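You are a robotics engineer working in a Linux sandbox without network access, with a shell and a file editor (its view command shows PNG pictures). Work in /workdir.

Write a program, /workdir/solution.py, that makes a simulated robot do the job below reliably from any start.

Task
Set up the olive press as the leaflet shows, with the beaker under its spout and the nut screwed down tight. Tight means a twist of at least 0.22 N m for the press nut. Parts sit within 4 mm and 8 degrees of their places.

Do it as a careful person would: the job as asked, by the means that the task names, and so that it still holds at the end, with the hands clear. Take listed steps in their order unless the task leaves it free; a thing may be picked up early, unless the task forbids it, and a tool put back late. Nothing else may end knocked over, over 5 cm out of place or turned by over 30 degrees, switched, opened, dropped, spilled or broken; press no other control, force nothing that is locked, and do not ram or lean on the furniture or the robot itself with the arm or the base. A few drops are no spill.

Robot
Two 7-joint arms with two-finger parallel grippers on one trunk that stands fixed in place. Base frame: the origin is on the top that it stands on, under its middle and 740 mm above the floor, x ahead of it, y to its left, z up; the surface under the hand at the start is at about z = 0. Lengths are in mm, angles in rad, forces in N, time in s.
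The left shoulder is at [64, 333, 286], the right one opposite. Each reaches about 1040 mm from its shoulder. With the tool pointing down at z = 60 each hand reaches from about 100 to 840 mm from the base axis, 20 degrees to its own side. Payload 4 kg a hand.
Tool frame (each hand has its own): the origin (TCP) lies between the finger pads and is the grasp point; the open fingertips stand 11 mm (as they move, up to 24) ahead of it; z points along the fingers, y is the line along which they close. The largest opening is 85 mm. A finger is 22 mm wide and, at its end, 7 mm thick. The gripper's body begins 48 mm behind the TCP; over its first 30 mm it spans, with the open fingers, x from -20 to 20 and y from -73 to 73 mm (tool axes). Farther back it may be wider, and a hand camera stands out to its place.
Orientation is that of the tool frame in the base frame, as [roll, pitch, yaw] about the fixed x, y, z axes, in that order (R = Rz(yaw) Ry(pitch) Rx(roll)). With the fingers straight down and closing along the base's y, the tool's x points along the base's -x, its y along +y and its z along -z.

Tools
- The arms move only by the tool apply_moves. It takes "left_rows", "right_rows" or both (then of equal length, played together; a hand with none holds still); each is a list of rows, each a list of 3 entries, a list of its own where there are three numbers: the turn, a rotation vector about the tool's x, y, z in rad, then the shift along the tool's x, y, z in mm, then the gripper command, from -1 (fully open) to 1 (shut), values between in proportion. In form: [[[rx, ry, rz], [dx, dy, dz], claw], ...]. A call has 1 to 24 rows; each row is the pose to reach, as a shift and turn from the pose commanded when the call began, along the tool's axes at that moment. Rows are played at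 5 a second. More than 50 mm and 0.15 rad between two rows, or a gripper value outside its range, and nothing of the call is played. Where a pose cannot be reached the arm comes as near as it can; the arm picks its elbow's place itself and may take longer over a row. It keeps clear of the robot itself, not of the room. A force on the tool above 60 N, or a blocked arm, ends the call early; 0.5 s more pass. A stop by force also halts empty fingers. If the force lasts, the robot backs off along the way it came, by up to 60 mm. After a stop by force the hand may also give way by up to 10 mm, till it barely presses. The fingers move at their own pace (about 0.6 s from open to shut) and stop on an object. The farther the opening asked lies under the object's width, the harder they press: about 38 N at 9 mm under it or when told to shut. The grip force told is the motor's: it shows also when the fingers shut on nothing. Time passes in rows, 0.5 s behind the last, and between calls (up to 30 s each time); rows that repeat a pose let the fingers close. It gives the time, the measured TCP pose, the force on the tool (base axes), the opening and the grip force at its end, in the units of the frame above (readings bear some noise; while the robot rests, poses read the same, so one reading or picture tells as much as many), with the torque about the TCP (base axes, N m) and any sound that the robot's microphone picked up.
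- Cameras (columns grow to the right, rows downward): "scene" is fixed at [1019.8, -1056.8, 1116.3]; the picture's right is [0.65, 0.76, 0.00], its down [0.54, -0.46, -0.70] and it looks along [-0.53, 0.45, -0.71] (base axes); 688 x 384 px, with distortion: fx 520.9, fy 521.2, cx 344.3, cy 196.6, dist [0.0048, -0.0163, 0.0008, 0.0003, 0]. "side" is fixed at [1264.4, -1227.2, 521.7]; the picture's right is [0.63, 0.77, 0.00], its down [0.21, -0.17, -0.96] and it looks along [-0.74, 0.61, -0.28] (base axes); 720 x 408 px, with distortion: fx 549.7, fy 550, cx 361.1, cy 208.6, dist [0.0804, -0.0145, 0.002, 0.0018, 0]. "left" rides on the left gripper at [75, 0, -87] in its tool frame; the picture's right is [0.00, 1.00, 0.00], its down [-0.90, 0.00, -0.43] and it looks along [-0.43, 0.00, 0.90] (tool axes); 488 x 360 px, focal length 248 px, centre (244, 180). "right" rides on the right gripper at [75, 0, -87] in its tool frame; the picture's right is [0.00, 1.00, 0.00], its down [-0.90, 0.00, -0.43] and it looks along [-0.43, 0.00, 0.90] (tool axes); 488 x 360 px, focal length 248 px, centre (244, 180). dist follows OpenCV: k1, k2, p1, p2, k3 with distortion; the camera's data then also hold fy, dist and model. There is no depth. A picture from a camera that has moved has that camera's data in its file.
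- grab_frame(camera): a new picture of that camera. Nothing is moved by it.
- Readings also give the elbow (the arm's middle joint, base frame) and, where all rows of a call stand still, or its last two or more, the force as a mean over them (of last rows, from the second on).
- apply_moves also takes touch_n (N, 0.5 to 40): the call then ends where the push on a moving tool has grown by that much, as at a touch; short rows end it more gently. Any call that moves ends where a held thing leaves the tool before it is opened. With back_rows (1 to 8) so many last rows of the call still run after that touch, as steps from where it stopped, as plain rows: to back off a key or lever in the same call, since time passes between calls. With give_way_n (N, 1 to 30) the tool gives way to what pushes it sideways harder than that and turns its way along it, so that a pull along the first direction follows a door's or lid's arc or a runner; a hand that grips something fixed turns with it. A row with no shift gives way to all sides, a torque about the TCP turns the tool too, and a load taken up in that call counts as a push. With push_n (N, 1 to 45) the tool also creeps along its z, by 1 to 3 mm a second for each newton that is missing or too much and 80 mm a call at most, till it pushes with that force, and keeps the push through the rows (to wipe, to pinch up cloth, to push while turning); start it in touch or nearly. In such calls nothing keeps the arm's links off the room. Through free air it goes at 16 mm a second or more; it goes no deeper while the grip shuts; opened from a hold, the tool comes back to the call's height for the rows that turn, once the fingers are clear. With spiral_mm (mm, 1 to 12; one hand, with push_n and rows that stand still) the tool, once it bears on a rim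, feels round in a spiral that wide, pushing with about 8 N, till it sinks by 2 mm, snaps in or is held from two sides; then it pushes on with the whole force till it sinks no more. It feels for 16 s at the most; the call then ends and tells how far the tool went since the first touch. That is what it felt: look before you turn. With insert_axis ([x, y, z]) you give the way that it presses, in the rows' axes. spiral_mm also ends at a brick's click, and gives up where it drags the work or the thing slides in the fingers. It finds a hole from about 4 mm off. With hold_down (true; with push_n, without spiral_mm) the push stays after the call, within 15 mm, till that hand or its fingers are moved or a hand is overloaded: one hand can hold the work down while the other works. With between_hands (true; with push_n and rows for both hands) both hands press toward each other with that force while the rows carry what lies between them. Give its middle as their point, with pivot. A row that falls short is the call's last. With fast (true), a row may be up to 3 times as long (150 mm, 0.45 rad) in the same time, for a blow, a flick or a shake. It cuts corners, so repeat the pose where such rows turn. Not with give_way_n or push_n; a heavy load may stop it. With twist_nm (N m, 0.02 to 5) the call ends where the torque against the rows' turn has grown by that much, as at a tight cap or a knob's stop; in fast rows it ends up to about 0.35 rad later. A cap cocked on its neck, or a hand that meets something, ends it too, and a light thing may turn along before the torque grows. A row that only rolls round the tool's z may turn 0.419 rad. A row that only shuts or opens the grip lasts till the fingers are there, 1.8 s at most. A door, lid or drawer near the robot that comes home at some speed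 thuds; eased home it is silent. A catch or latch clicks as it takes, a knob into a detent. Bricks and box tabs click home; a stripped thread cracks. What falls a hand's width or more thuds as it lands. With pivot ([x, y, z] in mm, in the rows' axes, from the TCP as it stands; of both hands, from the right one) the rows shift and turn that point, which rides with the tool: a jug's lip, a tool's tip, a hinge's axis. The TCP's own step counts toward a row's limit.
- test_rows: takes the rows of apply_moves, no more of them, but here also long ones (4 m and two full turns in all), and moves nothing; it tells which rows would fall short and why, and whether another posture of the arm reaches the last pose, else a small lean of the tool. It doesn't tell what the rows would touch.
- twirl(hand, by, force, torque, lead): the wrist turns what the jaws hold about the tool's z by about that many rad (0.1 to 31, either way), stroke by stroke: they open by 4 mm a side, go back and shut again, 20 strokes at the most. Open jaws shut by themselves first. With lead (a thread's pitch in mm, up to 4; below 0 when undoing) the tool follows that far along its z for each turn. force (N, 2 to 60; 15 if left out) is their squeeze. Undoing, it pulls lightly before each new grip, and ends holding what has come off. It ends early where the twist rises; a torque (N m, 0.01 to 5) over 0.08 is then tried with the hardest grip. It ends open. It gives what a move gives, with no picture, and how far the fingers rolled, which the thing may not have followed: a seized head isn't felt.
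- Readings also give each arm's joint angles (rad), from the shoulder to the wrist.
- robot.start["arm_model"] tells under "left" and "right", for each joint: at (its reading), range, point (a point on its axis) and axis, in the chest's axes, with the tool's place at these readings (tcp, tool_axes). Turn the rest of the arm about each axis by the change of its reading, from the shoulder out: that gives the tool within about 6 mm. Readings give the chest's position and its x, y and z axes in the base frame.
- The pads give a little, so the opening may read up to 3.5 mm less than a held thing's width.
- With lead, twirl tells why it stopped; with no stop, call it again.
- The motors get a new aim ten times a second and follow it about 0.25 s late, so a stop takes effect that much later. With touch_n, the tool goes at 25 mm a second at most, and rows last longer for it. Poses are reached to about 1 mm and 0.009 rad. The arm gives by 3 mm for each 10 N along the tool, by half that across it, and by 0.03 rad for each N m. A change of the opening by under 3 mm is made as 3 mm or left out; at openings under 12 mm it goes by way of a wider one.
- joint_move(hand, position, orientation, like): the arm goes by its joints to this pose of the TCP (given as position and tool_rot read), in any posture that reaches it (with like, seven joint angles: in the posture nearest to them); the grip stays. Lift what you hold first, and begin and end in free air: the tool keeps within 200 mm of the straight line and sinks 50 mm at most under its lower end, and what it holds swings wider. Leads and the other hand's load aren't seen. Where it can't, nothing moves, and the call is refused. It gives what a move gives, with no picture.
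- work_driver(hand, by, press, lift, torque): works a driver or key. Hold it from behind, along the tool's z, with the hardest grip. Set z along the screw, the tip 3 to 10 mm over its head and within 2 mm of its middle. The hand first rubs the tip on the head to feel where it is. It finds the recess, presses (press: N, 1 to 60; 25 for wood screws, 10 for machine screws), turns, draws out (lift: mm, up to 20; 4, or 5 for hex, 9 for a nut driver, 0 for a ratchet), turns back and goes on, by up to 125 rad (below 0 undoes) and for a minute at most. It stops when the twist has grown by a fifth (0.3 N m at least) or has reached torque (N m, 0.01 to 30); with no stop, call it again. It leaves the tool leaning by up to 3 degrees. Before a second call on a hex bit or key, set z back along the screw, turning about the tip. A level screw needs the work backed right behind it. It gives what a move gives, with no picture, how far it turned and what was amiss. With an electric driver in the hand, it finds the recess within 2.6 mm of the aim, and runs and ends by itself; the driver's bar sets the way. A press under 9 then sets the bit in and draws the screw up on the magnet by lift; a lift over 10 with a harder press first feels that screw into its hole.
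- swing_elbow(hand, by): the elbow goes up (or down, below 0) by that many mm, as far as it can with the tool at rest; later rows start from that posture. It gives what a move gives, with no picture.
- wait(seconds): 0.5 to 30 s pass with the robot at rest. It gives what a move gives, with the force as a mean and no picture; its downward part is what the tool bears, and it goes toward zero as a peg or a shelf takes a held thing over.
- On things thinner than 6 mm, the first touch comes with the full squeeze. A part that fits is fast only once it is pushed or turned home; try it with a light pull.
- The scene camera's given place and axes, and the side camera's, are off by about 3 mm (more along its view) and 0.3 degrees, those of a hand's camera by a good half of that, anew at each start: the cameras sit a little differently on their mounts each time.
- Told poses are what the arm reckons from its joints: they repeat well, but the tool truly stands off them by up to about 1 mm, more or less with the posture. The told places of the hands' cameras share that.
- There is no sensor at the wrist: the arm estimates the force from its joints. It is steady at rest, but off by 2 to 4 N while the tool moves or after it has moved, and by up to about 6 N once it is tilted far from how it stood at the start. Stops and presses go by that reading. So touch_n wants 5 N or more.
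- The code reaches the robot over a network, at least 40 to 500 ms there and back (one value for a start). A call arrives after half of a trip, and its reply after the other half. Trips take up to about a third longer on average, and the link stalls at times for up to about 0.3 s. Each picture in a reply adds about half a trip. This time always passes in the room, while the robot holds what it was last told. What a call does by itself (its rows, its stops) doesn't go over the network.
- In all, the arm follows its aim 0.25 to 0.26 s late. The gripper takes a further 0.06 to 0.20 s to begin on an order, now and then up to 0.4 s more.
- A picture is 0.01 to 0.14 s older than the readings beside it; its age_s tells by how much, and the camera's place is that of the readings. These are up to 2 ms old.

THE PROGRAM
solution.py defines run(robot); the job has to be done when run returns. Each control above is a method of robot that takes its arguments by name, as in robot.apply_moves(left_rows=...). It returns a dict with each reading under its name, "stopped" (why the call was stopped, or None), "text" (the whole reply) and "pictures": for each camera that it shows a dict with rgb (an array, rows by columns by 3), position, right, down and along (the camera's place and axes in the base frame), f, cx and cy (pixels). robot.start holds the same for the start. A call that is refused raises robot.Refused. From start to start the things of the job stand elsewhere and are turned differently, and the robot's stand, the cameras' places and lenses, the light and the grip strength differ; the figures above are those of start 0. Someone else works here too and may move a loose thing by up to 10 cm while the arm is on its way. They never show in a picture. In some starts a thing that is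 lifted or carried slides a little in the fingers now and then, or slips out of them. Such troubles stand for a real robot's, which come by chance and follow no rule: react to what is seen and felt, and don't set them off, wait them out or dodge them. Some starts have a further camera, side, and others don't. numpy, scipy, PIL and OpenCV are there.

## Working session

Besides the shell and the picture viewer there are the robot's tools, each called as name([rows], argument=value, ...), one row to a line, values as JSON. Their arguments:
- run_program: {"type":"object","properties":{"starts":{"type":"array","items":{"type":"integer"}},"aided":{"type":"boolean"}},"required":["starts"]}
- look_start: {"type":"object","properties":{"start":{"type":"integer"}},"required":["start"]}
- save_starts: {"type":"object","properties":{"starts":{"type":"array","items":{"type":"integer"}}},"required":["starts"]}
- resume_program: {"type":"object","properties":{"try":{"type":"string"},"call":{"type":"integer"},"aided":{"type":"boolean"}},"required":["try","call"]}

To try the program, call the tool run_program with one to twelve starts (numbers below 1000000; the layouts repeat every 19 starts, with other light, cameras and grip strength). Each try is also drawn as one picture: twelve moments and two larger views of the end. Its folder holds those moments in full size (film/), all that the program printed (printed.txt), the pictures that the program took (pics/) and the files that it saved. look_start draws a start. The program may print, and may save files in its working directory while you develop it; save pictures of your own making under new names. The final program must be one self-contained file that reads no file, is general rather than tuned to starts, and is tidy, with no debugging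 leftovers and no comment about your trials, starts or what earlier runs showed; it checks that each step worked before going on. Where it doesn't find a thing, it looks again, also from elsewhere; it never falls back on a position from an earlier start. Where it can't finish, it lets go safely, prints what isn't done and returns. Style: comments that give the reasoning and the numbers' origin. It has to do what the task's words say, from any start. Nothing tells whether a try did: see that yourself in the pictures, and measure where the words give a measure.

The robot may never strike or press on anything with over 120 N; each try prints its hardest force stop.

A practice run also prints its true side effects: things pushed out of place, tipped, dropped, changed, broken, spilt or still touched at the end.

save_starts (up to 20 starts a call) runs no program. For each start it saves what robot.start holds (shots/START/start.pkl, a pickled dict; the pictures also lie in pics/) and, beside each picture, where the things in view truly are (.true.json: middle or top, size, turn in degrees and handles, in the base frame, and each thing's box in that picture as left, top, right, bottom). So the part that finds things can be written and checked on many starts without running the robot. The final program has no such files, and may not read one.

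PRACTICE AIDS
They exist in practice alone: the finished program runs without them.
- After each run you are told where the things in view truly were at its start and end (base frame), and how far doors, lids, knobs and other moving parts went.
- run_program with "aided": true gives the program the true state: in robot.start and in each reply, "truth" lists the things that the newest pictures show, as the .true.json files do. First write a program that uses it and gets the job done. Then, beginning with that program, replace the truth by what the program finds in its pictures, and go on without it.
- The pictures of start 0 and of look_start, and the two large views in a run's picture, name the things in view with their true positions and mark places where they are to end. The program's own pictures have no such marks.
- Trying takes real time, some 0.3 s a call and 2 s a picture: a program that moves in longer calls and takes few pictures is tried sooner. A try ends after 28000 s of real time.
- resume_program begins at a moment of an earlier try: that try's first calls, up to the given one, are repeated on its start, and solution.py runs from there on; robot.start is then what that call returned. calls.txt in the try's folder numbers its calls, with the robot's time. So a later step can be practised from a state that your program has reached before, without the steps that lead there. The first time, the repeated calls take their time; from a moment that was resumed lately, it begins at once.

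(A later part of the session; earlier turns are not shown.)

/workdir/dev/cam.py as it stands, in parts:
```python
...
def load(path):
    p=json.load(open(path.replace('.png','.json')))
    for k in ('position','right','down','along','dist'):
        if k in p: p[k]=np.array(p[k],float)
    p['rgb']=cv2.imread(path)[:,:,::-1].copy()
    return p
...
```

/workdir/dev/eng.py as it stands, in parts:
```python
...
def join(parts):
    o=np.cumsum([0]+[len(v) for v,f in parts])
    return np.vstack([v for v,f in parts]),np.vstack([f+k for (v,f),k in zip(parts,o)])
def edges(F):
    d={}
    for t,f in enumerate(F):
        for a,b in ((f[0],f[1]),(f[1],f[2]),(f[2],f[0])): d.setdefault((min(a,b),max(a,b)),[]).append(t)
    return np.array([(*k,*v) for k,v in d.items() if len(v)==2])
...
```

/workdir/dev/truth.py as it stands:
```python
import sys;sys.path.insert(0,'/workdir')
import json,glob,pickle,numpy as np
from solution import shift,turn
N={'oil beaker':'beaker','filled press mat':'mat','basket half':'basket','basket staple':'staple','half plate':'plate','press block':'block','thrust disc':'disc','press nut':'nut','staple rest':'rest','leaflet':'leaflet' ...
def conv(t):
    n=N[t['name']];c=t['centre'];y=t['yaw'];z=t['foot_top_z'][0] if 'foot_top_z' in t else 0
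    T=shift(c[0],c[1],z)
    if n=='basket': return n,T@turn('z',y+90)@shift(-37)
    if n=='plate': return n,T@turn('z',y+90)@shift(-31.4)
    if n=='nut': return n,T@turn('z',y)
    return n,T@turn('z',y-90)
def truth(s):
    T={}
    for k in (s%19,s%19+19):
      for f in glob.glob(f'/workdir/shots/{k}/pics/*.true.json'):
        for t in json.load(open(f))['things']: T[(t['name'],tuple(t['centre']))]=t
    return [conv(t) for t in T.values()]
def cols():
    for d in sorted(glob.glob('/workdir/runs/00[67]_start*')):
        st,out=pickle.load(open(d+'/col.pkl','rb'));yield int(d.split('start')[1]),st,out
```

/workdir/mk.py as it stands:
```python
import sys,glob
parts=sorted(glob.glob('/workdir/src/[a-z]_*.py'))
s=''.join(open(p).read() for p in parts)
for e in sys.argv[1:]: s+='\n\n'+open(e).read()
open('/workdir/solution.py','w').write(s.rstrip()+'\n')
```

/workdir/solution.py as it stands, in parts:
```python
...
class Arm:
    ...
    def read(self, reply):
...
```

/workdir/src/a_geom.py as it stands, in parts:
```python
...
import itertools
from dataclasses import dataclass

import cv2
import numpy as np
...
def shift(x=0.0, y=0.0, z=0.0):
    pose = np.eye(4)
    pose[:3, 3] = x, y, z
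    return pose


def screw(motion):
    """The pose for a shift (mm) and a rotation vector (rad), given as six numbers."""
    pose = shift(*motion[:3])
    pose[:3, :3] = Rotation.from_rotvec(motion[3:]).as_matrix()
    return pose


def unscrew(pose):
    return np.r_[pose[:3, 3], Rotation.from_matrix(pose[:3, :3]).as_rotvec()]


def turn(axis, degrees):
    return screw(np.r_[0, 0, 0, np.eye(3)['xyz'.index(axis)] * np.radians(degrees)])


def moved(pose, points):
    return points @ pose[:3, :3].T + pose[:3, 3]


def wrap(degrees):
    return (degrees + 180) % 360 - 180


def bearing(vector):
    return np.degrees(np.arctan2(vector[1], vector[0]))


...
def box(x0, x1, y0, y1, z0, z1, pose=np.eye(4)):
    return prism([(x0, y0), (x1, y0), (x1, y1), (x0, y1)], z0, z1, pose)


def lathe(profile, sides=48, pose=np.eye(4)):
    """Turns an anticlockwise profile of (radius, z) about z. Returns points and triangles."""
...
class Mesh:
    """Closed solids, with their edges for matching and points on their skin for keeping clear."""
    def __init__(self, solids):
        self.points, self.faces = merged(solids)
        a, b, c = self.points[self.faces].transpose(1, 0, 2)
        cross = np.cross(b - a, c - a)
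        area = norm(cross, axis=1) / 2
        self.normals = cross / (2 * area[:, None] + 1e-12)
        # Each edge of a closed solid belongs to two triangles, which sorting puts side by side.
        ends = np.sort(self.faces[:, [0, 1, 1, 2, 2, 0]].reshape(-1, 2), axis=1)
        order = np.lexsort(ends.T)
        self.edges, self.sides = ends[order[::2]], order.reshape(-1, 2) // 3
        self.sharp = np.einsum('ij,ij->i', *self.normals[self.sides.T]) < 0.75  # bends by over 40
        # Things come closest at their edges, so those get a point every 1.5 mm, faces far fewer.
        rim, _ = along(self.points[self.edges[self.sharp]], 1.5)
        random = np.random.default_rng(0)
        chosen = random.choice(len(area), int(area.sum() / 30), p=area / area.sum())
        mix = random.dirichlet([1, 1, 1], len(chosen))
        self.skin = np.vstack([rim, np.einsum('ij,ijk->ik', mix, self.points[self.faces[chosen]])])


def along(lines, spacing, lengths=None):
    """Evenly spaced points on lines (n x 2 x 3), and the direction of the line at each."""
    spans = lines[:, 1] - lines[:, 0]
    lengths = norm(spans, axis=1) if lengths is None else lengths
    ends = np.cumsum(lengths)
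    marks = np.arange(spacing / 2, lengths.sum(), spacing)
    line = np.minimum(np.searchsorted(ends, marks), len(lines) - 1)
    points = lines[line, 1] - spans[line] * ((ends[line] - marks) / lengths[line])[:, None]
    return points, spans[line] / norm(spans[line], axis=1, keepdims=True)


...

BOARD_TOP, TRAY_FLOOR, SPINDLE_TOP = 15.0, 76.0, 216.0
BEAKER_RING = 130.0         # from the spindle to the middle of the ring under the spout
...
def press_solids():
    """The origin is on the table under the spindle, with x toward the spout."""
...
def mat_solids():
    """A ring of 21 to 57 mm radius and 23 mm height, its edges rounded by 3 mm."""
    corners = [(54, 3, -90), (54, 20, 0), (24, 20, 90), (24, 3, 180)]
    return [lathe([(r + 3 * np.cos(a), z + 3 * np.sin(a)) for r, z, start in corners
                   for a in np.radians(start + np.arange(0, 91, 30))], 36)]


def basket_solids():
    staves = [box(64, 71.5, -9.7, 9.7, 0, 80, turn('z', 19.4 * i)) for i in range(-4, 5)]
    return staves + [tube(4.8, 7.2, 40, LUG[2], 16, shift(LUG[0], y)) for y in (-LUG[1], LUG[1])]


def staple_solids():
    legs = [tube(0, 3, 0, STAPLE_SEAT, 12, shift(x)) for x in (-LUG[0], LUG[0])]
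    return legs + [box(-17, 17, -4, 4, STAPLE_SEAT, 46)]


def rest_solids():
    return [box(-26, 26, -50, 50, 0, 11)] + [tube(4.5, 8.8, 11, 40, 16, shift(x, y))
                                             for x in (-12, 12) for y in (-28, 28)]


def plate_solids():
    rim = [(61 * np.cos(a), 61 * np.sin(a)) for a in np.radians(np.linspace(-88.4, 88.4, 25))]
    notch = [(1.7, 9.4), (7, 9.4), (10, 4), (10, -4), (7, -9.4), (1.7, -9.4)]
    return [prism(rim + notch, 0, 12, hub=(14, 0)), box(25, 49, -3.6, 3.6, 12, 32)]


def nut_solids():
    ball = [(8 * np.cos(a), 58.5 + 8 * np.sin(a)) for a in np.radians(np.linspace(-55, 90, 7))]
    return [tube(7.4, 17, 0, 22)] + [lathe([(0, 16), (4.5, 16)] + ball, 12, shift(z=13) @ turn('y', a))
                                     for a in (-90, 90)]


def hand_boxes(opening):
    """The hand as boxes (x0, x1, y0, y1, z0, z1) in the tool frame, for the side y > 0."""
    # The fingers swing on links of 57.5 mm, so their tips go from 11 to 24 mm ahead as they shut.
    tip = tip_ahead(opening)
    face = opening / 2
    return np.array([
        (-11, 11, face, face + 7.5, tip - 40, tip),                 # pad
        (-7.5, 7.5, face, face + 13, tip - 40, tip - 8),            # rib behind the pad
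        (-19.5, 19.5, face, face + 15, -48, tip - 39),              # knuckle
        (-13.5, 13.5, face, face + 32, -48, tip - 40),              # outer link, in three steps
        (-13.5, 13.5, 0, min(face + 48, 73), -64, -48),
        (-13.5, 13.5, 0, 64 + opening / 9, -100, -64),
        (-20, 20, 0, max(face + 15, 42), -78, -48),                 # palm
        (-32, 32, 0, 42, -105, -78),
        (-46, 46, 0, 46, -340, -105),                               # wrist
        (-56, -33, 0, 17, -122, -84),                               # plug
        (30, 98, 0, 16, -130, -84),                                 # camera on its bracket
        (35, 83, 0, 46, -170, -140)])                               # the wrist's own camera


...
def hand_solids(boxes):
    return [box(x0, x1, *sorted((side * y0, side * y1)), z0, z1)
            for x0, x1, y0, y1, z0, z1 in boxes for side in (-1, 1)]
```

View /workdir/v/a.png

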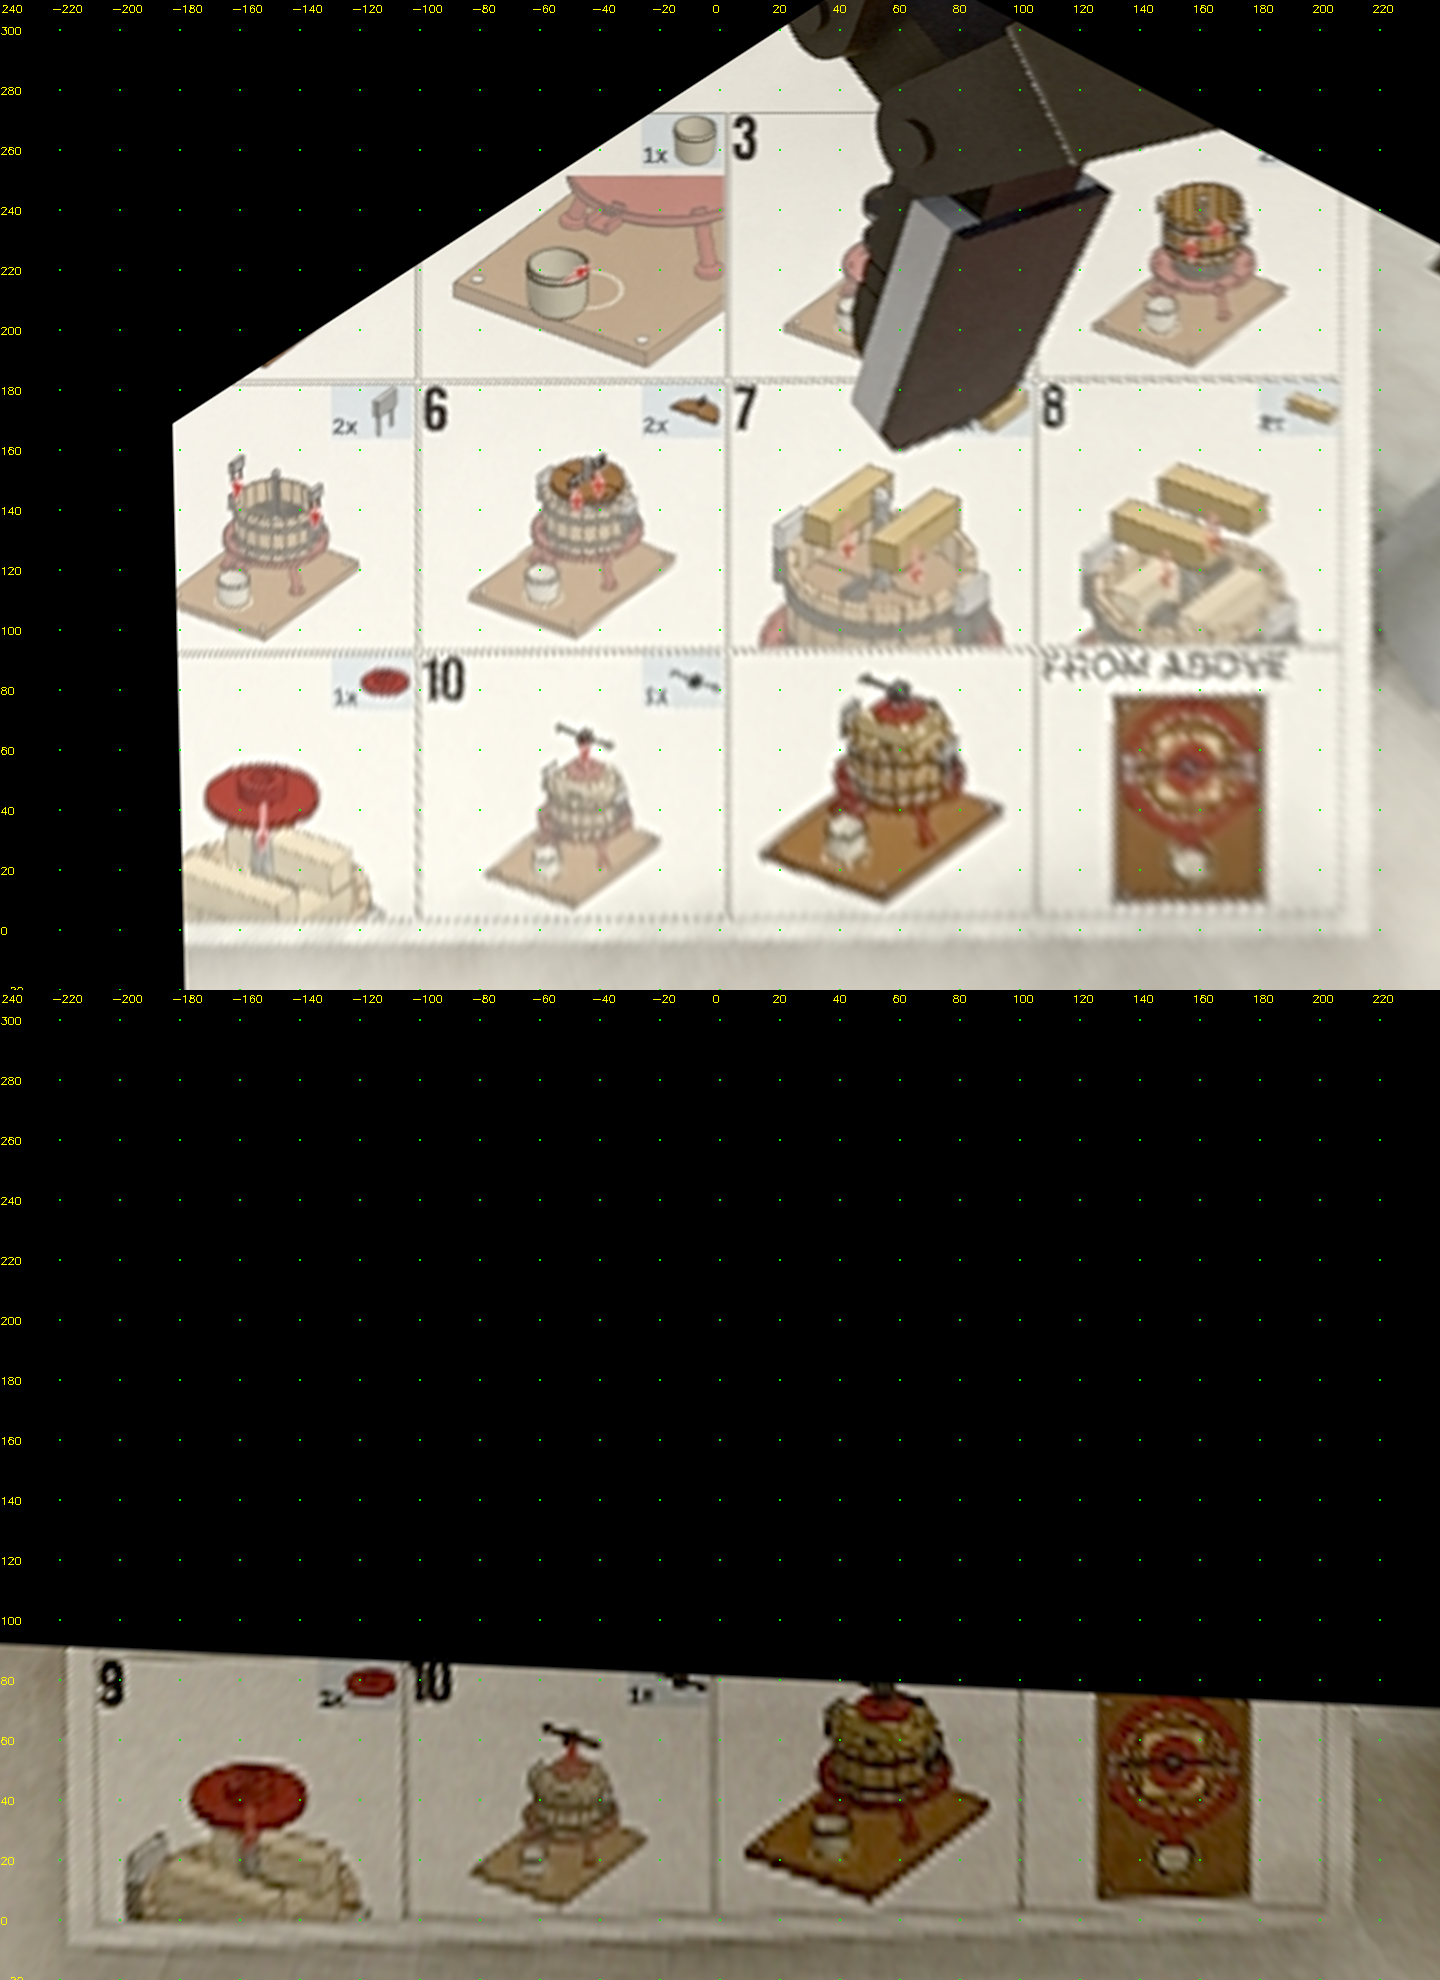

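```bash
cd /workdir; python3 - <<'E'
s=open('src/a_geom.py').read()
s=s.replace('''def hand_boxes(opening):''','''SHEET = turn('z', 90) @ turn('x', 60)   # the leaflet leans back by 30 degrees; x is across, y up it


def leaflet_solids():
    """The origin is the middle of its foot. Its twelve frames and its plan count as edges too."""
    frames = [(103 * i, 103 * i + 103, 90 * j + 7, 90 * j + 97) for i in range(-2, 2) for j in range(3)]
    return ([box(-214, 214, 0, 312, -2, 0, SHEET), box(128, 179, 14, 83, 0.1, 0.2, SHEET)]
            + [box(*frame, 0, 0.1, SHEET) for frame in frames])


def hand_boxes(opening):''')
s=s.rstrip()+'''


@dataclass(eq=False)
class Kind:
    name: str
    mesh: Mesh
    period: float   # it looks the same again after this turn; 0 if it is round
    colour: object  # a hue in degrees as Picture.likeness reckons it, 'dark' or 'grey'
    spots: list     # points on top of it that show this colour


def around(radius, z):
    return [(radius, 0, z), (0, radius, z), (-radius, 0, z), (0, -radius, z)]


PRESS = Kind('press', Mesh(press_solids()), 360, 8, around(45, TRAY_FLOOR))
LEAFLET = Kind('leaflet', Mesh(leaflet_solids()), 360, 42,
               moved(SHEET, np.array([(137, 26, 0), (170, 26, 0), (45, 26, 0), (84, 41, 0)])))
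REST = Kind('staple rest', Mesh(rest_solids()), 180, 45, [(21, 0, 11), (-21, 0, 11), (0, 45, 11), (0, -45, 11)])
BEAKER = Kind('beaker', Mesh([lathe([(0, 0), (23, 0), (26, 3), (28, 46), (25, 46), (24, 4), (0, 4)])]),
              0, 'grey', around(20, 40))
MAT = Kind('mat', Mesh(mat_solids()), 0, 71, around(39, 23))
BASKET = Kind('basket half', Mesh(basket_solids()), 360, 52, [(68, 0, 80), (36, 57, 80), (36, -57, 80)])
STAPLE = Kind('staple', Mesh(staple_solids()), 180, 'grey', [(0, 0, 46), (10, 0, 46), (-10, 0, 46)])
PLATE = Kind('half plate', Mesh(plate_solids()), 360, 42, [(16, 0, 12), (15, 42, 12), (15, -42, 12)])
BLOCK = Kind('block', Mesh([box(-42, 42, -12, 12, 0, 24)]), 180, 60, [(0, 0, 24), (34, 0, 24), (-34, 0, 24)])
DISC = Kind('thrust disc', Mesh([lathe([(8, 0), (38, 0), (38, 6), (16, 6), (16, 18), (8, 18)])]),
            0, 8, around(29, 6))
NUT = Kind('nut', Mesh(nut_solids()), 180, 'dark', [(0, 12, 22), (0, -12, 22), (58, 0, 19), (-58, 0, 19)])


'''
open('src/a_geom.py','w').write(s)
E
cat > src/b_vision.py <<'E'
# --------------------------------------------------------------------------------------- pictures

# Where a hand camera is meant to sit in the tool frame: it looks 25.5 degrees toward the fingers.
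MOUNT = shift(75, 0, -87) @ turn('y', -25.5) @ turn('z', 90)
# How far it may sit off that: across and along its view (mm), then about these axes (rad).
MOUNT_SPREAD = np.array([1, 1, 2.5, 0.002, 0.002, 0.002])
# Edges of the open hand that stand out against any background, in the tool frame, for y > 0.
FINGER_LINES = np.array([
    [(12.71, 43.37, 5.34), (11.88, 49.72, 5.83)], [(7.40, 40.94, 7.48), (-5.92, 41.30, 7.89)],
    [(-7.51, 41.15, 5.59), (-6.98, 40.68, -25.31)], [(9.65, 53.39, -3.28), (9.83, 53.41, -22.85)],
    [(10.10, 59.40, -33.84), (11.01, 64.68, -36.67)], [(12.70, 7.54, -49.56), (12.89, 14.36, -49.65)],
    [(15.11, 49.67, -31.12), (15.12, 51.57, -32.42)]])
DIRECTIONS = 12     # edges are sorted into so many bearings


class Picture:
    def __init__(self, shot, tool, mount, opening):
        self.tool, self.eye = tool, tool @ mount
        self.rgb, self.focus = shot['rgb'], shot['f']
        self.middle = np.array([shot['cx'], shot['cy']]) - 0.5
        self.size = np.array(self.rgb.shape[1::-1])
        # The square root evens out the contrast of edges in light and in shade.
        self.image = cv2.GaussianBlur(16 * np.sqrt(self.rgb.astype(np.float32)), (0, 0), 0.6)
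        self.hand = Mesh(hand_solids(hand_boxes(opening)[:8] + [-1, 1, -0.3, 1, -1, 1])).front(inv(mount))

    def project(self, points):
        """The pixels of points given in the camera's frame."""
        return points[..., :2] / np.maximum(points[..., 2:], 1e-3) * self.focus + self.middle

    def shows(self, points, screens):
        """Which of the points lie in the picture and behind none of the triangles (camera's frame)."""
        pixels = self.project(points)
        shown = ((pixels > 3) & (pixels < self.size - 4)).all(1)
        if shown.any():
            corners = self.project(screens)
            near = (corners.max(1) > pixels[shown].min(0)) & (corners.min(1) < pixels[shown].max(0))
            a, b, c = screens[near.all(1)].transpose(1, 0, 2)
            normal = np.cross(b - a, c - a)
            rays = points[shown]
            hidden = rays @ normal.T < np.einsum('ij,ij->i', normal, a) - 0.15 * norm(normal, axis=1)
            for start, end in ((a, b), (b, c), (c, a)):
                hidden &= rays @ np.cross(start, end).T <= 0
            shown[shown] = ~hidden.any(1)
        return shown

    def outline(self, mesh, pose, screens):
        """Points on those edges of mesh that should show, and their directions (camera's frame)."""
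        facing = mesh.facing(pose)[mesh.sides]
        lines = moved(pose, mesh.points)[mesh.edges[(facing[:, 0] != facing[:, 1]) | facing[:, 0] & mesh.sharp]]
        lines = lines[(lines[..., 2] > 20).all(1)]
        lengths = norm(np.diff(self.project(lines), axis=1)[:, 0], axis=1)
        points, directions = along(lines, max(2.5, lengths.sum() / 1500), lengths)
        shown = self.shows(points, np.vstack([mesh.front(pose), self.hand, *screens]))
        return points[shown], directions[shown]

    def normals(self, points, directions):
        way = self.project(points + 0.01 * directions) - self.project(points)
        return way[:, ::-1] * [1, -1] / (norm(way, axis=1, keepdims=True) + 1e-12)

    def contrast(self, pixels, normals, offsets):
        """The change of colour across an edge, at half-pixel offsets along each normal."""
        offsets = np.r_[offsets[0] - 0.5, offsets, offsets[-1] + 0.5]
        colours = 0
        for aside in (-1, 0, 1):
            where = (pixels + aside * normals[:, ::-1] * [-1, 1])[:, None] + normals[:, None] * offsets[:, None]
            colours += cv2.remap(self.image, where.astype(np.float32), None, cv2.INTER_CUBIC,
                                 borderMode=cv2.BORDER_REPLICATE) / 3
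        return norm(colours[:, 2:] - colours[:, :-2], axis=2)

    def likeness(self, colour):
        """For each pixel, from 0 to 1, how well it has that colour."""
        hue, chroma, brightness = self.colours
        if colour == 'dark':
            return np.interp(brightness, [0.5, 0.8], [1, 0])
        if colour == 'grey':
            return np.interp(chroma, [0.05, 0.1], [1, 0]) * np.interp(brightness, [0.25, 0.4], [0, 1])
        # Glare takes away chroma, and it moves a red far more than a brown or a yellow.
        slack = 25 if colour < 20 else 9
        return np.interp(abs(hue - colour), [slack, slack + 12], [1, 0]) * np.interp(chroma, [0.03, 0.06], [0, 1])

    @cached_property
    def colours(self):
        """Hue, chroma and brightness, with the grey of the table taken for white."""
        rgb = cv2.GaussianBlur(self.rgb.astype(np.float32), (0, 0), 0.8) + 1
        greyish = (rgb.max(2) > 50) & (rgb.min(2) > 0.7 * rgb.max(2))
        rgb /= np.median(rgb[greyish], axis=0) if greyish.any() else 128
        warm, yellow = (-np.diff(rgb, axis=2) / rgb.sum(2, keepdims=True)).transpose(2, 0, 1)
        return np.degrees(np.arctan2(yellow, warm)), np.hypot(warm, yellow), rgb.max(2)

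    @cached_property
    def ridges(self):
        """For each bearing that a level edge may have, how surely one lies within 2 mm of a pixel."""
        dx, dy = (cv2.Sobel(self.image, cv2.CV_32F, *order) / 8 for order in ((1, 0), (0, 1)))
        xx, xy, yy = (dx * dx).sum(2), (dx * dy).sum(2), (dy * dy).sum(2)
        strength = np.sqrt(xx + yy)
        sure = strength / (strength + 6) * (strength > 0.7 * cv2.dilate(strength, np.ones((3, 3))))
        # The edge and the eye span a plane, which holds just one level direction.
        angle = np.arctan2(2 * xy, xx - yy) / 2
        u, v = (np.mgrid[:self.size[1], :self.size[0]][::-1] - self.middle[:, None, None]) / self.focus
        plane = np.dstack([np.cos(angle), np.sin(angle), -u * np.cos(angle) - v * np.sin(angle)])
        level = bearing((plane @ self.eye[:3, :3].T).transpose(2, 0, 1)) + 90
        radius = max(1, round(2 * self.focus / self.eye[2, 3]))
        disc = cv2.getStructuringElement(cv2.MORPH_ELLIPSE, (2 * radius + 1,) * 2)
        return np.array([cv2.GaussianBlur(cv2.dilate(sure * (abs(wrap(2 * (level - b))) < 40), disc), (0, 0), 0.7)
                         for b in np.arange(DIRECTIONS) * 180 / DIRECTIONS])

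    def pixels(self, points):
        """Rows and columns of base-frame points. Those outside the picture fall on its rim."""
        pixels = np.clip(self.project(moved(inv(self.eye), points)) + 0.5, 0, self.size - 1).astype(int)
        return pixels[..., 1], pixels[..., 0]

    def guesses(self, kind, floor, count):
        """The likeliest poses of kind standing at the height floor, found on a grid of 3 mm."""
        anchor = np.array(kind.spots[0], float)
        points, directions = kind.mesh.plan
        near = np.flatnonzero(norm((points - anchor)[:, :2], axis=1) < 150)
        near = near[np.linspace(0, len(near) - 1, 60).astype(int)]
        points, bearings = points[near] - anchor, bearing(directions[near].T)
        paint = self.likeness(kind.colour)
        paint[[0, -1]], paint[:, [0, -1]] = 0, 0
        grid = np.mgrid[TABLE[0]:TABLE[1]:3, TABLE[2]:TABLE[3]:3, :1].reshape(3, -1).T + [0, 0, floor + anchor[2]]
        grid = grid[paint[self.pixels(grid)] > 0.3]
        found = []
        for yaw in np.arange(0, 360 if kind.period else 1, 4.0):
            spin = turn('z', yaw)
            hues = paint[self.pixels(grid[:, None] + moved(spin, kind.spots - anchor))].mean(1)
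            places, hues = grid[hues > 0.45], hues[hues > 0.45]
            bins = np.round((bearings + yaw) * DIRECTIONS / 180).astype(int) % DIRECTIONS
            # A fifth of the points weeds out most places before all of them are tried.
            for some, keep in ((slice(0, None, 5), 300), (slice(None), 20 if kind.period else 300)):
                rows, columns = self.pixels(places[:, None] + moved(spin, points[some]))
                scores = self.ridges[bins[some], rows, columns].mean(1) * (1 + hues)
                best = np.argsort(-scores)[:keep]
                places, hues = places[best], hues[best]
            found += [(score, place - moved(spin, anchor), yaw) for score, place in zip(scores[best], places)]
        poses = []
        for _, place, yaw in sorted(found, key=lambda entry: -entry[0]):
            if len(poses) < count and all(norm(place - pose[:3, 3]) > 15 for pose in poses):
                poses.append(shift(*place) @ turn('z', yaw))
        return poses


def fit(views, spread):
    """Finds the change of some numbers that lays model edges on the edges in pictures.

    Each view is (picture, place, marks): place(change) is a pose in the camera's frame, and
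    marks(pose) gives the edge points and directions to look for. spread tells how far each number
    may be off. Returns the change, the share of points that met an edge, and their number.
    """
    random = np.random.default_rng(0)
    change, spread = np.zeros(len(spread)), np.array(spread, float)
    for reach in (None, 2.5, 1.5, 1.5):
        seen = []
        for picture, place, marks in views:
            pose = place(change * spread)
            points, directions = marks(pose)
            pixels, normals = picture.project(points), picture.normals(points, directions)
            nudged = [moved(place((change + step) * spread) @ inv(pose), points) for step in 1e-3 * np.eye(len(spread))]
            seen.append((picture, pixels, normals, 1e3 * ((picture.project(np.array(nudged)) - pixels) * normals).sum(2).T))
        slopes = np.vstack([entry[3] for entry in seen])
        if len(slopes) < 12:
            return change * spread, 0.0, len(slopes)
        span = reach or np.clip(np.ceil(2.5 * norm(slopes, axis=1).max()), 3, 60)
        offsets = np.arange(-span - 0.5, span + 0.6, 0.5)
        contrast = np.vstack([picture.contrast(pixels, normals, offsets) for picture, pixels, normals, _ in seen if len(pixels)])
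        before, here, after = contrast[:, :-2], contrast[:, 1:-1], contrast[:, 2:]
        peaks = here * ((here >= before) & (here > after) & (here > 4))     # 4 is above the grain
        offsets, each = offsets[1:-1], np.arange(len(slopes))
        if reach is None:
            # First a random search that narrows step by step, so as not to cling to a wrong edge.
            sure = (peaks / (peaks + 10)).astype(np.float32)
            for width in (1, 0.6, 0.35, 0.2, 0.1):
                blur = max(1.5, width * span / 4)
                tent = np.max([np.roll(sure, k, 1) * (1 - abs(k) / 2 / blur) for k in range(-int(2 * blur), int(2 * blur) + 1)], axis=0)
                tries = change + width * np.vstack([0 * change, random.normal(size=(1200, len(spread)))])
                cells = np.clip(2 * (tries @ slopes.T + span) + 0.5, 0, len(offsets) - 1).astype(int)
                change = tries[np.argmax(tent[each, cells].mean(1) - 0.004 * (tries ** 2).sum(1))]
            continue
        # Then least squares on the nearest edges, placed between pixels by a parabola.
        best = np.argmax(np.sqrt(peaks) * np.exp(-(offsets / reach) ** 2), axis=1)
        met = peaks[each, best] > 0
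        low, top, high = before[each, best], here[each, best], after[each, best]
        miss = offsets[best] + met * (low - high) / (4 * np.minimum(low - 2 * top + high, -1e-6))
        step = np.zeros(len(spread))
        for _ in range(3):
            # Neighbouring points err alike, so each counts as good to a pixel only.
            weighted = slopes.T * (met / (1 + ((miss - slopes @ step) / (0.3 * reach)) ** 2))
            step = np.linalg.solve(weighted @ slopes + np.eye(len(spread)), weighted @ miss - change)
        change = change + step
    return change * spread, np.mean(met & (abs(miss - slopes @ step) < 1)), len(slopes)


def match(mesh, pose, pictures, spread, others=(), pivot=None):
    """Fits mesh near pose. spread counts along and about the axes of pivot, in mm and degrees.

    others are (mesh, pose) of things that may hide it. Returns the pose, and the rest as fit does.
    """
    pivot = pose if pivot is None else pivot

    def place(change):
        return pivot @ screw(change) @ inv(pivot) @ pose

    def view(picture):
        eye = inv(picture.eye)
        screens = [other.front(eye @ where) for other, where in others]
        return picture, lambda change: eye @ place(change), lambda at: picture.outline(mesh, at, screens)

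    change, share, count = fit([view(picture) for picture in pictures], np.r_[spread[:3], np.radians(spread[3:])])
    return place(change), share, count


def calibrate(pictures, press=None):
    """Where a camera truly sits on its hand, from its open fingers and from views of the press.

    Returns the mount, the pose of the press as this arm reckons it, and the share of edges met.
    """
    points, directions = along(np.vstack([FINGER_LINES, FINGER_LINES * [1, -1, 1]]), 1.0)

    def mount(change):
        return MOUNT @ screw(change[:6])

    def view(picture):
        return (picture, lambda change: inv(picture.tool @ mount(change)) @ press @ screw(change[6:]),
                lambda at: picture.outline(PRESS.mesh, at, []))

    views = [(picture, lambda change: inv(mount(change)), lambda at: (moved(at, points), directions @ at[:3, :3].T))
             for picture in pictures]
    if press is None:
        change, share, _ = fit(views, MOUNT_SPREAD)
        return mount(change), None, share
    change, share, _ = fit(views + [view(picture) for picture in pictures], np.r_[MOUNT_SPREAD, 2, 2, 1, 0.002, 0.002, 0.02])
    return mount(change), press @ screw(change[6:]), share


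E
python3 - <<'E'
s=open('/workdir/src/a_geom.py').read()
s=s.replace("from dataclasses import dataclass\n","from dataclasses import dataclass\nfrom functools import cached_property\n")
i=s.index("        # Things come closest at their edges");j=s.index("def along(")
s=s[:i]+'''
    @cached_property
    def skin(self):
        """Things come closest at their edges, so those get a point every 1.5 mm, faces far fewer."""
        rim, _ = along(self.points[self.edges[self.sharp]], 1.5)
        random = np.random.default_rng(0)
        chosen = random.choice(len(self.faces), int(self.areas.sum() / 30), p=self.areas / self.areas.sum())
        mix = random.dirichlet([1, 1, 1], len(chosen))
        return np.vstack([rim, np.einsum('ij,ijk->ik', mix, self.points[self.faces[chosen]])])

    @cached_property
    def plan(self):
        """Points on the edges that show from straight above, and their directions."""
        above = turn('x', 180) @ shift(z=-1e4)
        points, directions = along(self.contour(above), 2.0)
        shown = ~hidden(points, self.front(above)) & (abs(directions[:, 2]) < 0.9)
        return moved(inv(above), points[shown]), directions[shown] @ above[:3, :3]

    def facing(self, pose):
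        """Which triangles face an eye at the origin when the mesh stands at pose."""
        return np.einsum('ij,ij->i', self.normals, self.points[self.faces[:, 0]] - inv(pose)[:3, 3]) < 0

    def front(self, pose):
        return moved(pose, self.points)[self.faces[self.facing(pose)]]

    def contour(self, pose):
        """The lines of its silhouette and of the sharp edges that face that eye."""
        one, other = self.facing(pose)[self.sides.T]
        return moved(pose, self.points)[self.edges[(one != other) | one & self.sharp]]


def hidden(points, triangles):
    """Which points lie behind any of the triangles, for an eye at the origin that these face."""
    a, b, c = triangles.transpose(1, 0, 2)
    normal = np.cross(b - a, c - a)
    behind = points @ normal.T < np.einsum('ij,ij->i', normal, a) - 0.15 * norm(normal, axis=1)
    for start, end in ((a, b), (b, c), (c, a)):
        behind &= points @ np.cross(start, end).T <= 0
    return behind.any(1)


'''+s[j:]
s=s.replace("""        area = norm(cross, axis=1) / 2
        self.normals = cross / (2 * area[:, None] + 1e-12)""","""        self.areas = norm(cross, axis=1) / 2
        self.normals = cross / (2 * self.areas[:, None] + 1e-12)""")
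s=s.replace("BOARD_TOP, TRAY_FLOOR","TABLE = (-40.0, 530.0, -950.0, 300.0)     # x and y of the table's top, as far as parts are sought\nBOARD_TOP, TRAY_FLOOR",1)
open('/workdir/src/a_geom.py','w').write(s)
s=open('/workdir/src/b_vision.py').read()
i=s.index("            a, b, c = screens[near");j=s.index("        return shown\n")
s=s[:i]+"            shown[shown] = ~hidden(points[shown], screens[near.all(1)])\n"+s[j:]
i=s.index("        facing = mesh.facing(pose)[mesh.sides]");j=s.index("        lines = lines[(lines")
s=s[:i]+"        lines = mesh.contour(pose)\n"+s[j:]
open('/workdir/src/b_vision.py','w').write(s)
E
python3 mk.py; cat > dev/t_det.py <<'E'
from truth import *
from solution import *
import solution as S,time,collections
np.set_printoptions(suppress=True,precision=2,linewidth=170)
K=dict(beaker=BEAKER,mat=MAT,basket=BASKET,plate=PLATE,block=BLOCK,disc=DISC,nut=NUT,rest=REST,leaflet=LEAFLET,press=PRESS)
res=[]
for s,st,out in cols():
    if len(sys.argv)>1 and str(s) not in sys.argv[1:]: continue
    t0=time.time();tr=[(n,T@shift(98) if n=='leaflet' else T) for n,T in truth(s)];M={}
    for a in ('right','left'):
        M[a],_,sh=calibrate([Picture(o['shot'],o['tool'],MOUNT,85.3) for o in out if o['arm']==a][:1]);print(s,a,unscrew(inv(MOUNT)@M[a])*[1,1,1,1e3,1e3,1e3],round(sh,2))
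    for i,o in enumerate(out):
        if o['tag']!='s': continue
        p=Picture(o['shot'],o['tool'],M[o['arm']],85.3)
        for n,k in K.items():
            for g in p.guesses(k,0,6 if n=='block' else 3):
                T,sh,c=match(k.mesh,g,[p],[2,2,.3,.1,.1,3 if k.period else .01])
                col=p.likeness(k.colour)[p.pixels(moved(T,np.array(k.spots,float)))].mean()
                full=len(p.outline(k.mesh,inv(p.eye)@T,[])[0])
                pts=moved(inv(p.eye)@T,k.mesh.plan[0]);vis=p.shows(pts,p.hand).mean()
                d=min([(norm((T-U)[:2,3]),j) for j,(m,U) in enumerate(tr) if m==n],default=(-1,-1))
                res.append((s,i,n,T,sh,c,col,vis,d[0],d[1]))
    print('t',time.time()-t0)
pickle.dump(res,open('det%s.pkl'%'_'.join(sys.argv[1:]),'wb'))
E
cd dev; OMP_NUM_THREADS=1 python3 t_det.py 8 && python3 - <<'E'
import pickle
for r in pickle.load(open('det8.pkl','rb')):
    if r[4]>.5 or 0<=r[8]<6: print(r[1],r[2],r[3][:2,3].round(1),'share %.2f n %d col %.2f vis %.2f d %.1f'%r[4:9])
E
```

```text
8 right [ 0.37 -1.94  3.02  0.68  0.15 -0.12] 0.85
8 left [-1.51 -0.55 -3.86 -0.17 -0.95 -0.1 ] 0.98
t 39.984540939331055
0 basket [ 192.9 -114.9] share 0.91 n 462 col 1.00 vis 0.66 d 1.0
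0 block [287.8 -11.6] share 0.99 n 97 col 1.00 vis 0.98 d 0.7
0 block [ 112.1 -167.1] share 0.78 n 51 col 1.00 vis 0.49 d 173.6
0 block [ 132. -179.] share 0.68 n 50 col 1.00 vis 0.45 d 157.8
0 block [ 114. -138.] share 0.64 n 91 col 1.00 vis 0.78 d 167.4
0 block [171.1 -59.1] share 0.60 n 100 col 0.99 vis 1.00 d 126.4
0 block [ 124.4 -154.5] share 0.69 n 61 col 1.00 vis 0.66 d 159.0
0 nut [226.1  98.7] share 0.97 n 119 col 1.00 vis 1.00 d 0.3
0 nut [-21.3  30.8] share 0.62 n 97 col 1.00 vis 1.00 d 256.5
0 nut [-34.6  10.3] share 0.69 n 96 col 0.95 vis 1.00 d 275.2
0 rest [ 129.2 -159.6] share 0.50 n 221 col 0.89 vis 0.67 d 425.2
1 beaker [  64.7 -742.5] share 0.92 n 149 col 0.95 vis 1.00 d 0.6
1 mat [ 440.3 -572.7] share 0.63 n 134 col 1.00 vis 1.00 d 0.5
1 mat [ 423.3 -580.7] share 0.52 n 134 col 1.00 vis 1.00 d 18.4
1 mat [ 453.5 -561.5] share 0.53 n 133 col 0.86 vis 1.00 d 17.8
1 basket [ 179.7 -602.7] share 0.78 n 390 col 1.00 vis 1.00 d 0.9
1 basket [ 228.  -203.8] share 0.75 n 80 col 0.68 vis 0.14 d 96.4
1 plate [ 171.8 -127.8] share 0.57 n 28 col 0.74 vis 0.22 d 312.2
1 disc [ 299.8 -778.1] share 0.65 n 121 col 1.00 vis 0.59 d 2.2
1 rest [ 311.1 -542.6] share 0.68 n 236 col 0.75 vis 1.00 d 1.4
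1 press [ 245.9 -350.5] share 0.53 n 379 col 0.75 vis 0.54 d -1.0
2 beaker [  61.9 -742.3] share 0.86 n 114 col 0.98 vis 1.00 d 3.2
2 beaker [ 424.8 -733. ] share 0.72 n 158 col 0.25 vis 1.00 d 360.0
2 mat [ 439.8 -572.5] share 0.66 n 129 col 1.00 vis 1.00 d 0.6
2 mat [ 434.5 -735.1] share 0.87 n 155 col 1.00 vis 1.00 d 1.0
2 mat [ 422.  -730.4] share 0.60 n 151 col 1.00 vis 1.00 d 14.1
2 basket [ 179.8 -602.2] share 0.77 n 376 col 0.89 vis 0.69 d 1.0
2 plate [ 481.9 -159.5] share 0.73 n 37 col 1.00 vis 0.45 d 0.5
2 plate [  46.6 -642.5] share 0.62 n 26 col 1.00 vis 0.12 d 650.6
2 block [  91.7 -586.1] share 0.63 n 43 col 1.00 vis 0.81 d 437.5
2 block [ 113.5 -548.3] share 0.69 n 48 col 1.00 vis 1.00 d 393.9
2 block [ 135.8 -534.2] share 0.71 n 48 col 1.00 vis 1.00 d 371.0
2 block [ 100.4 -567.6] share 0.75 n 65 col 1.00 vis 1.00 d 417.1
2 block [ 158.3 -526.4] share 0.65 n 66 col 1.00 vis 1.00 d 354.3
2 disc [ 302.  -777.4] share 0.71 n 156 col 1.00 vis 1.00 d 0.6
2 rest [ 309.8 -542.2] share 0.64 n 214 col 0.78 vis 1.00 d 2.2
2 press [ 246.6 -349.6] share 0.51 n 354 col 1.00 vis 0.55 d -1.0
3 beaker [  61.7 -743.7] share 0.72 n 87 col 1.00 vis 0.74 d 3.4
3 basket [ 178.9 -601.4] share 0.77 n 495 col 1.00 vis 0.86 d 0.8
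3 basket [ 193.3 -599.5] share 0.53 n 494 col 1.00 vis 0.95 d 14.7
3 basket [ 185.  -611.4] share 0.60 n 500 col 1.00 vis 1.00 d 11.1
3 plate [ 481.5 -160.6] share 0.76 n 181 col 1.00 vis 1.00 d 1.4
3 block [318.9 -71.5] share 0.82 n 91 col 1.00 vis 1.00 d 0.5
3 block [ 281.8 -127.5] share 0.90 n 80 col 1.00 vis 1.00 d 0.9
3 block [ 144.1 -679.3] share 0.61 n 82 col 1.00 vis 1.00 d 502.1
3 block [288.6 -12.7] share 0.87 n 84 col 1.00 vis 1.00 d 1.8
3 block [150.8 -19.6] share 0.73 n 15 col 1.00 vis 0.18 d 137.5
3 nut [227.5  98.4] share 0.64 n 67 col 1.00 vis 0.79 d 1.6
3 rest [ 310.7 -544.1] share 0.64 n 265 col 0.75 vis 1.00 d 0.4
3 rest [ -38.1 -479. ] share 0.57 n 164 col 0.50 vis 0.96 d 355.1
3 press [ 244.2 -349.8] share 0.72 n 978 col 1.00 vis 1.00 d -1.0
7 beaker [  62.5 -742.2] share 0.76 n 121 col 0.99 vis 1.00 d 2.6
7 beaker [ 421.3 -740.9] share 0.76 n 160 col 0.27 vis 1.00 d 356.3
7 mat [ 434.5 -736.3] share 0.64 n 132 col 1.00 vis 0.84 d 0.6
7 mat [ 439.8 -572.9] share 0.60 n 126 col 1.00 vis 1.00 d 0.2
7 mat [ 421.2 -734.6] share 0.57 n 141 col 1.00 vis 0.91 d 13.9
7 basket [ 179.8 -602.2] share 0.77 n 462 col 1.00 vis 1.00 d 1.0
7 plate [ 482.8 -160.4] share 0.75 n 12 col 1.00 vis 0.16 d 1.0
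7 plate [ 286.9 -453.7] share 0.59 n 128 col 0.97 vis 0.93 d 353.2
7 block [ 157.9 -521.6] share 0.58 n 67 col 0.92 vis 1.00 d 350.1
7 block [ 140.  -535.3] share 0.68 n 50 col 1.00 vis 1.00 d 370.1
7 block [ 103.9 -561.5] share 0.66 n 50 col 1.00 vis 1.00 d 410.1
7 disc [ 300.9 -778.4] share 0.76 n 161 col 1.00 vis 1.00 d 1.2
7 rest [ 309.7 -542.9] share 0.73 n 217 col 0.75 vis 1.00 d 1.7
7 rest [ 306.6 -505.6] share 0.55 n 215 col 0.75 vis 1.00 d 38.7
7 press [ 247.1 -351.5] share 0.58 n 329 col 1.00 vis 0.49 d -1.0
8 basket [ 193.4 -115.5] share 0.86 n 488 col 0.86 vis 0.87 d 1.8
8 basket [ 203.7 -121.3] share 0.57 n 503 col 1.00 vis 0.89 d 13.6
8 plate [469.8  16.6] share 0.95 n 154 col 1.00 vis 1.00 d 1.8
8 block [ 303.3 -203.5] share 0.86 n 97 col 1.00 vis 1.00 d 0.6
8 block [319.1 -71.8] share 1.00 n 85 col 1.00 vis 1.00 d 0.8
8 block [288.7 -12.5] share 0.96 n 79 col 1.00 vis 1.00 d 1.7
8 block [ 281.6 -127.3] share 0.85 n 87 col 1.00 vis 1.00 d 0.7
8 block [ 112.8 -122.3] share 0.69 n 58 col 1.00 vis 1.00 d 168.3
8 block [ 112.9 -100.3] share 0.79 n 56 col 1.00 vis 1.00 d 170.2
8 nut [226.5  97.9] share 0.95 n 86 col 1.00 vis 1.00 d 1.2
8 rest [ 119.  -109.8] share 0.51 n 207 col 0.72 vis 1.00 d 474.8
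8 rest [141.1 -56.2] share 0.51 n 185 col 0.83 vis 0.85 d 516.6
9 basket [ 192.7 -115.4] share 0.88 n 411 col 1.00 vis 1.00 d 1.3
9 plate [468.8  16.2] share 0.95 n 178 col 1.00 vis 1.00 d 2.8
9 plate [-26.   13.8] share 0.52 n 145 col 0.52 vis 1.00 d 497.0
9 block [ 280.8 -127.8] share 0.93 n 105 col 1.00 vis 1.00 d 0.9
9 block [318.3 -71.9] share 0.99 n 99 col 1.00 vis 1.00 d 1.2
9 block [287.7 -12.6] share 0.96 n 92 col 1.00 vis 1.00 d 1.7
9 block [300.2 -71.9] share 0.73 n 97 col 0.67 vis 1.00 d 18.9
9 block [-10.5 -15.3] share 0.65 n 82 col 0.33 vis 1.00 d 298.6
9 disc [-32.4  -0.1] share 0.65 n 124 col 0.25 vis 1.00 d 846.7
9 disc [-21.2   5.7] share 0.63 n 127 col 0.46 vis 1.00 d 847.7
9 disc [-50.4  11.6] share 0.60 n 115 col 0.75 vis 0.90 d 864.7
9 nut [225.   97.8] share 0.96 n 100 col 1.00 vis 1.00 d 1.6
9 nut [-26.4   6.2] share 0.71 n 101 col 1.00 vis 1.00 d 268.9
9 nut [-44.2  -7.5] share 0.68 n 103 col 1.00 vis 1.00 d 290.4
```

```bash
cd /workdir; python3 - <<'E'
s=open('/workdir/src/b_vision.py').read()
i=s.index("    def pixels(self, points):");j=s.index("def fit(views")
s=s[:i]+'''    def pixels(self, places, offsets):
        """Rows and columns of each place plus each offset. Those outside the picture fall on its rim."""
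        places, offsets = moved(inv(self.eye), places).T, (offsets @ self.eye[:3, :3]).T
        x, y, z = places.astype(np.float32)[:, :, None] + offsets.astype(np.float32)[:, None]
        scale = self.focus / np.maximum(z, 1)
        return tuple(np.clip((side * scale + float(middle + 0.5)).astype(np.int32), 0, size - 1)
                     for side, middle, size in zip((y, x), self.middle[::-1], self.size[::-1]))

    def guesses(self, kind, floor, count):
        """The likeliest poses of kind standing at the height floor, found on a grid of 3 mm."""
        anchor = np.array(kind.spots[0], float)
        points, directions = kind.mesh.plan
        near = np.flatnonzero(norm((points - anchor)[:, :2], axis=1) < 150)
        near = near[np.linspace(0, len(near) - 1, 60).astype(int)]
        points, bearings = points[near] - anchor, bearing(directions[near].T)
        paint = np.pad(self.likeness(kind.colour)[1:-1, 1:-1], 1)
        grid = np.mgrid[TABLE[0]:TABLE[1]:3, TABLE[2]:TABLE[3]:3, :1].reshape(3, -1).T + [0, 0, floor + anchor[2]]
        grid = grid[paint[self.pixels(grid, np.zeros((1, 3)))][:, 0] > 0.3]
        found = []
        for yaw in np.arange(0, max(kind.period, 1), 4.0):
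            spin = turn('z', yaw)
            hues = paint[self.pixels(grid, moved(spin, kind.spots - anchor))].mean(1)
            places, hues = grid[hues > 0.45], hues[hues > 0.45]
            bins = np.round((bearings + yaw) * DIRECTIONS / 180).astype(int) % DIRECTIONS
            # A fifth of the points weeds out most places before all of them are tried.
            for some, keep in ((slice(0, None, 5), 300), (slice(None), 20 if kind.period else 300)):
                rows, columns = self.pixels(places, moved(spin, points[some]))
                scores = self.ridges[bins[some], rows, columns].mean(1) * (1 + hues)
                best = np.argsort(-scores)[:keep]
                places, hues = places[best], hues[best]
            found += [(score, place, yaw) for score, place in zip(scores[best], places - moved(spin, anchor))]
        found.sort(key=lambda entry: -entry[0])
        poses = []
        for score, place, yaw in found:
            if len(poses) == count or score < 0.5:
                break
            if all(norm(place - pose[:3, 3]) > 20 for pose in poses):
                poses.append(shift(*place) @ turn('z', yaw));kind.dbg=getattr(kind,'dbg',{});kind.dbg[id(poses[-1])]=score
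        return poses


'''+s[j:]
open('/workdir/src/b_vision.py','w').write(s)
E
python3 mk.py; cat > dev/t_det.py <<'E'
from truth import *
from solution import *
import solution as S,time,collections
np.set_printoptions(suppress=True,precision=2,linewidth=170)
K=dict(beaker=BEAKER,mat=MAT,basket=BASKET,plate=PLATE,block=BLOCK,disc=DISC,nut=NUT,rest=REST,leaflet=LEAFLET,press=PRESS)
res=[]
for s,st,out in cols():
    if len(sys.argv)>1 and str(s) not in sys.argv[1:]: continue
    t0=time.time();tr=[(n,T@shift(98) if n=='leaflet' else T) for n,T in truth(s)];M={}
    for a in ('right','left'):
        M[a],_,sh=calibrate([Picture(o['shot'],o['tool'],MOUNT,85.3) for o in out if o['arm']==a][:1])
    P=[Picture(o['shot'],o['tool'],M[o['arm']],85.3) for o in out if o['tag']=='s']
    for i,p in enumerate(P):
        for n,k in K.items():
            for g in p.guesses(k,0,6 if n=='block' else 3):
                sc=k.dbg[id(g)]
                T,sh,c=match(k.mesh,g,[p],[2,2,.3,.1,.1,3 if k.period else .01])
                col=p.likeness(k.colour)[p.pixels(T[None,:3,3],np.array(k.spots,float)@T[:3,:3].T)].mean()
                pts=moved(inv(p.eye)@T,k.mesh.plan[0]);vis=p.shows(pts,p.hand).mean()
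                d=min([(norm((T-U)[:2,3]),j) for j,(m,U) in enumerate(tr) if m==n],default=(-1,-1))
                T2,sh2,c2=match(k.mesh,T,P,[1,1,.3,.1,.1,1 if k.period else .01]) if sh>.45 else (T,0,0)
                res.append((s,i,n,T,sc,sh,c,col,vis,d[0],sh2,c2,d[1]))
    print(s,'t',time.time()-t0)
pickle.dump(res,open('det%s.pkl'%sys.argv[1],'wb'))
E
cd dev; export OMP_NUM_THREADS=1 OPENBLAS_NUM_THREADS=1; python3 -m cProfile -s tottime t_det.py 8 | head -25
```

```text
8 t 21.407130002975464
         4662946 function calls (4648258 primitive calls) in 21.901 seconds

   Ordered by: internal time

   ncalls  tottime  percall  cumtime  percall filename:lineno(function)
    10706    5.040    0.000    7.156    0.001 solution.py:397(pixels)
       70    3.774    0.054   13.313    0.190 solution.py:405(guesses)
      275    2.552    0.009    7.678    0.028 solution.py:438(fit)
    66728    1.912    0.000    1.912    0.000 {method 'reduce' of 'numpy.ufunc' objects}
    22834    0.995    0.000    1.027    0.000 _methods.py:98(_clip)
    51341    0.635    0.000    0.635    0.000 solution.py:45(moved)
    32118    0.485    0.000    1.458    0.000 solution.py:402(<genexpr>)
     6783    0.430    0.000    0.430    0.000 {remap}
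   139831    0.388    0.000    0.388    0.000 {method 'astype' of 'numpy.ndarray' objects}
     2261    0.384    0.000    0.959    0.000 solution.py:350(contrast)
     2744    0.377    0.000    0.915    0.000 solution.py:154(hidden)
    61012    0.297    0.000    0.652    0.000 _linalg.py:557(inv)
     6972    0.280    0.000    0.280    0.000 {method 'argsort' of 'numpy.ndarray' objects}
      468    0.250    0.001    0.250    0.001 {built-in method numpy._core._multiarray_umath.interp}
    26834    0.245    0.000    0.336    0.000 solution.py:30(screw)
    22480    0.243    0.000    0.243    0.000 solution.py:323(project)
       84    0.191    0.002    0.191    0.002 solution.py:49(wrap)
    11006    0.141    0.000    0.471    0.000 numeric.py:1556(cross)
     3268    0.128    0.000    0.223    0.000 solution.py:164(along)
```

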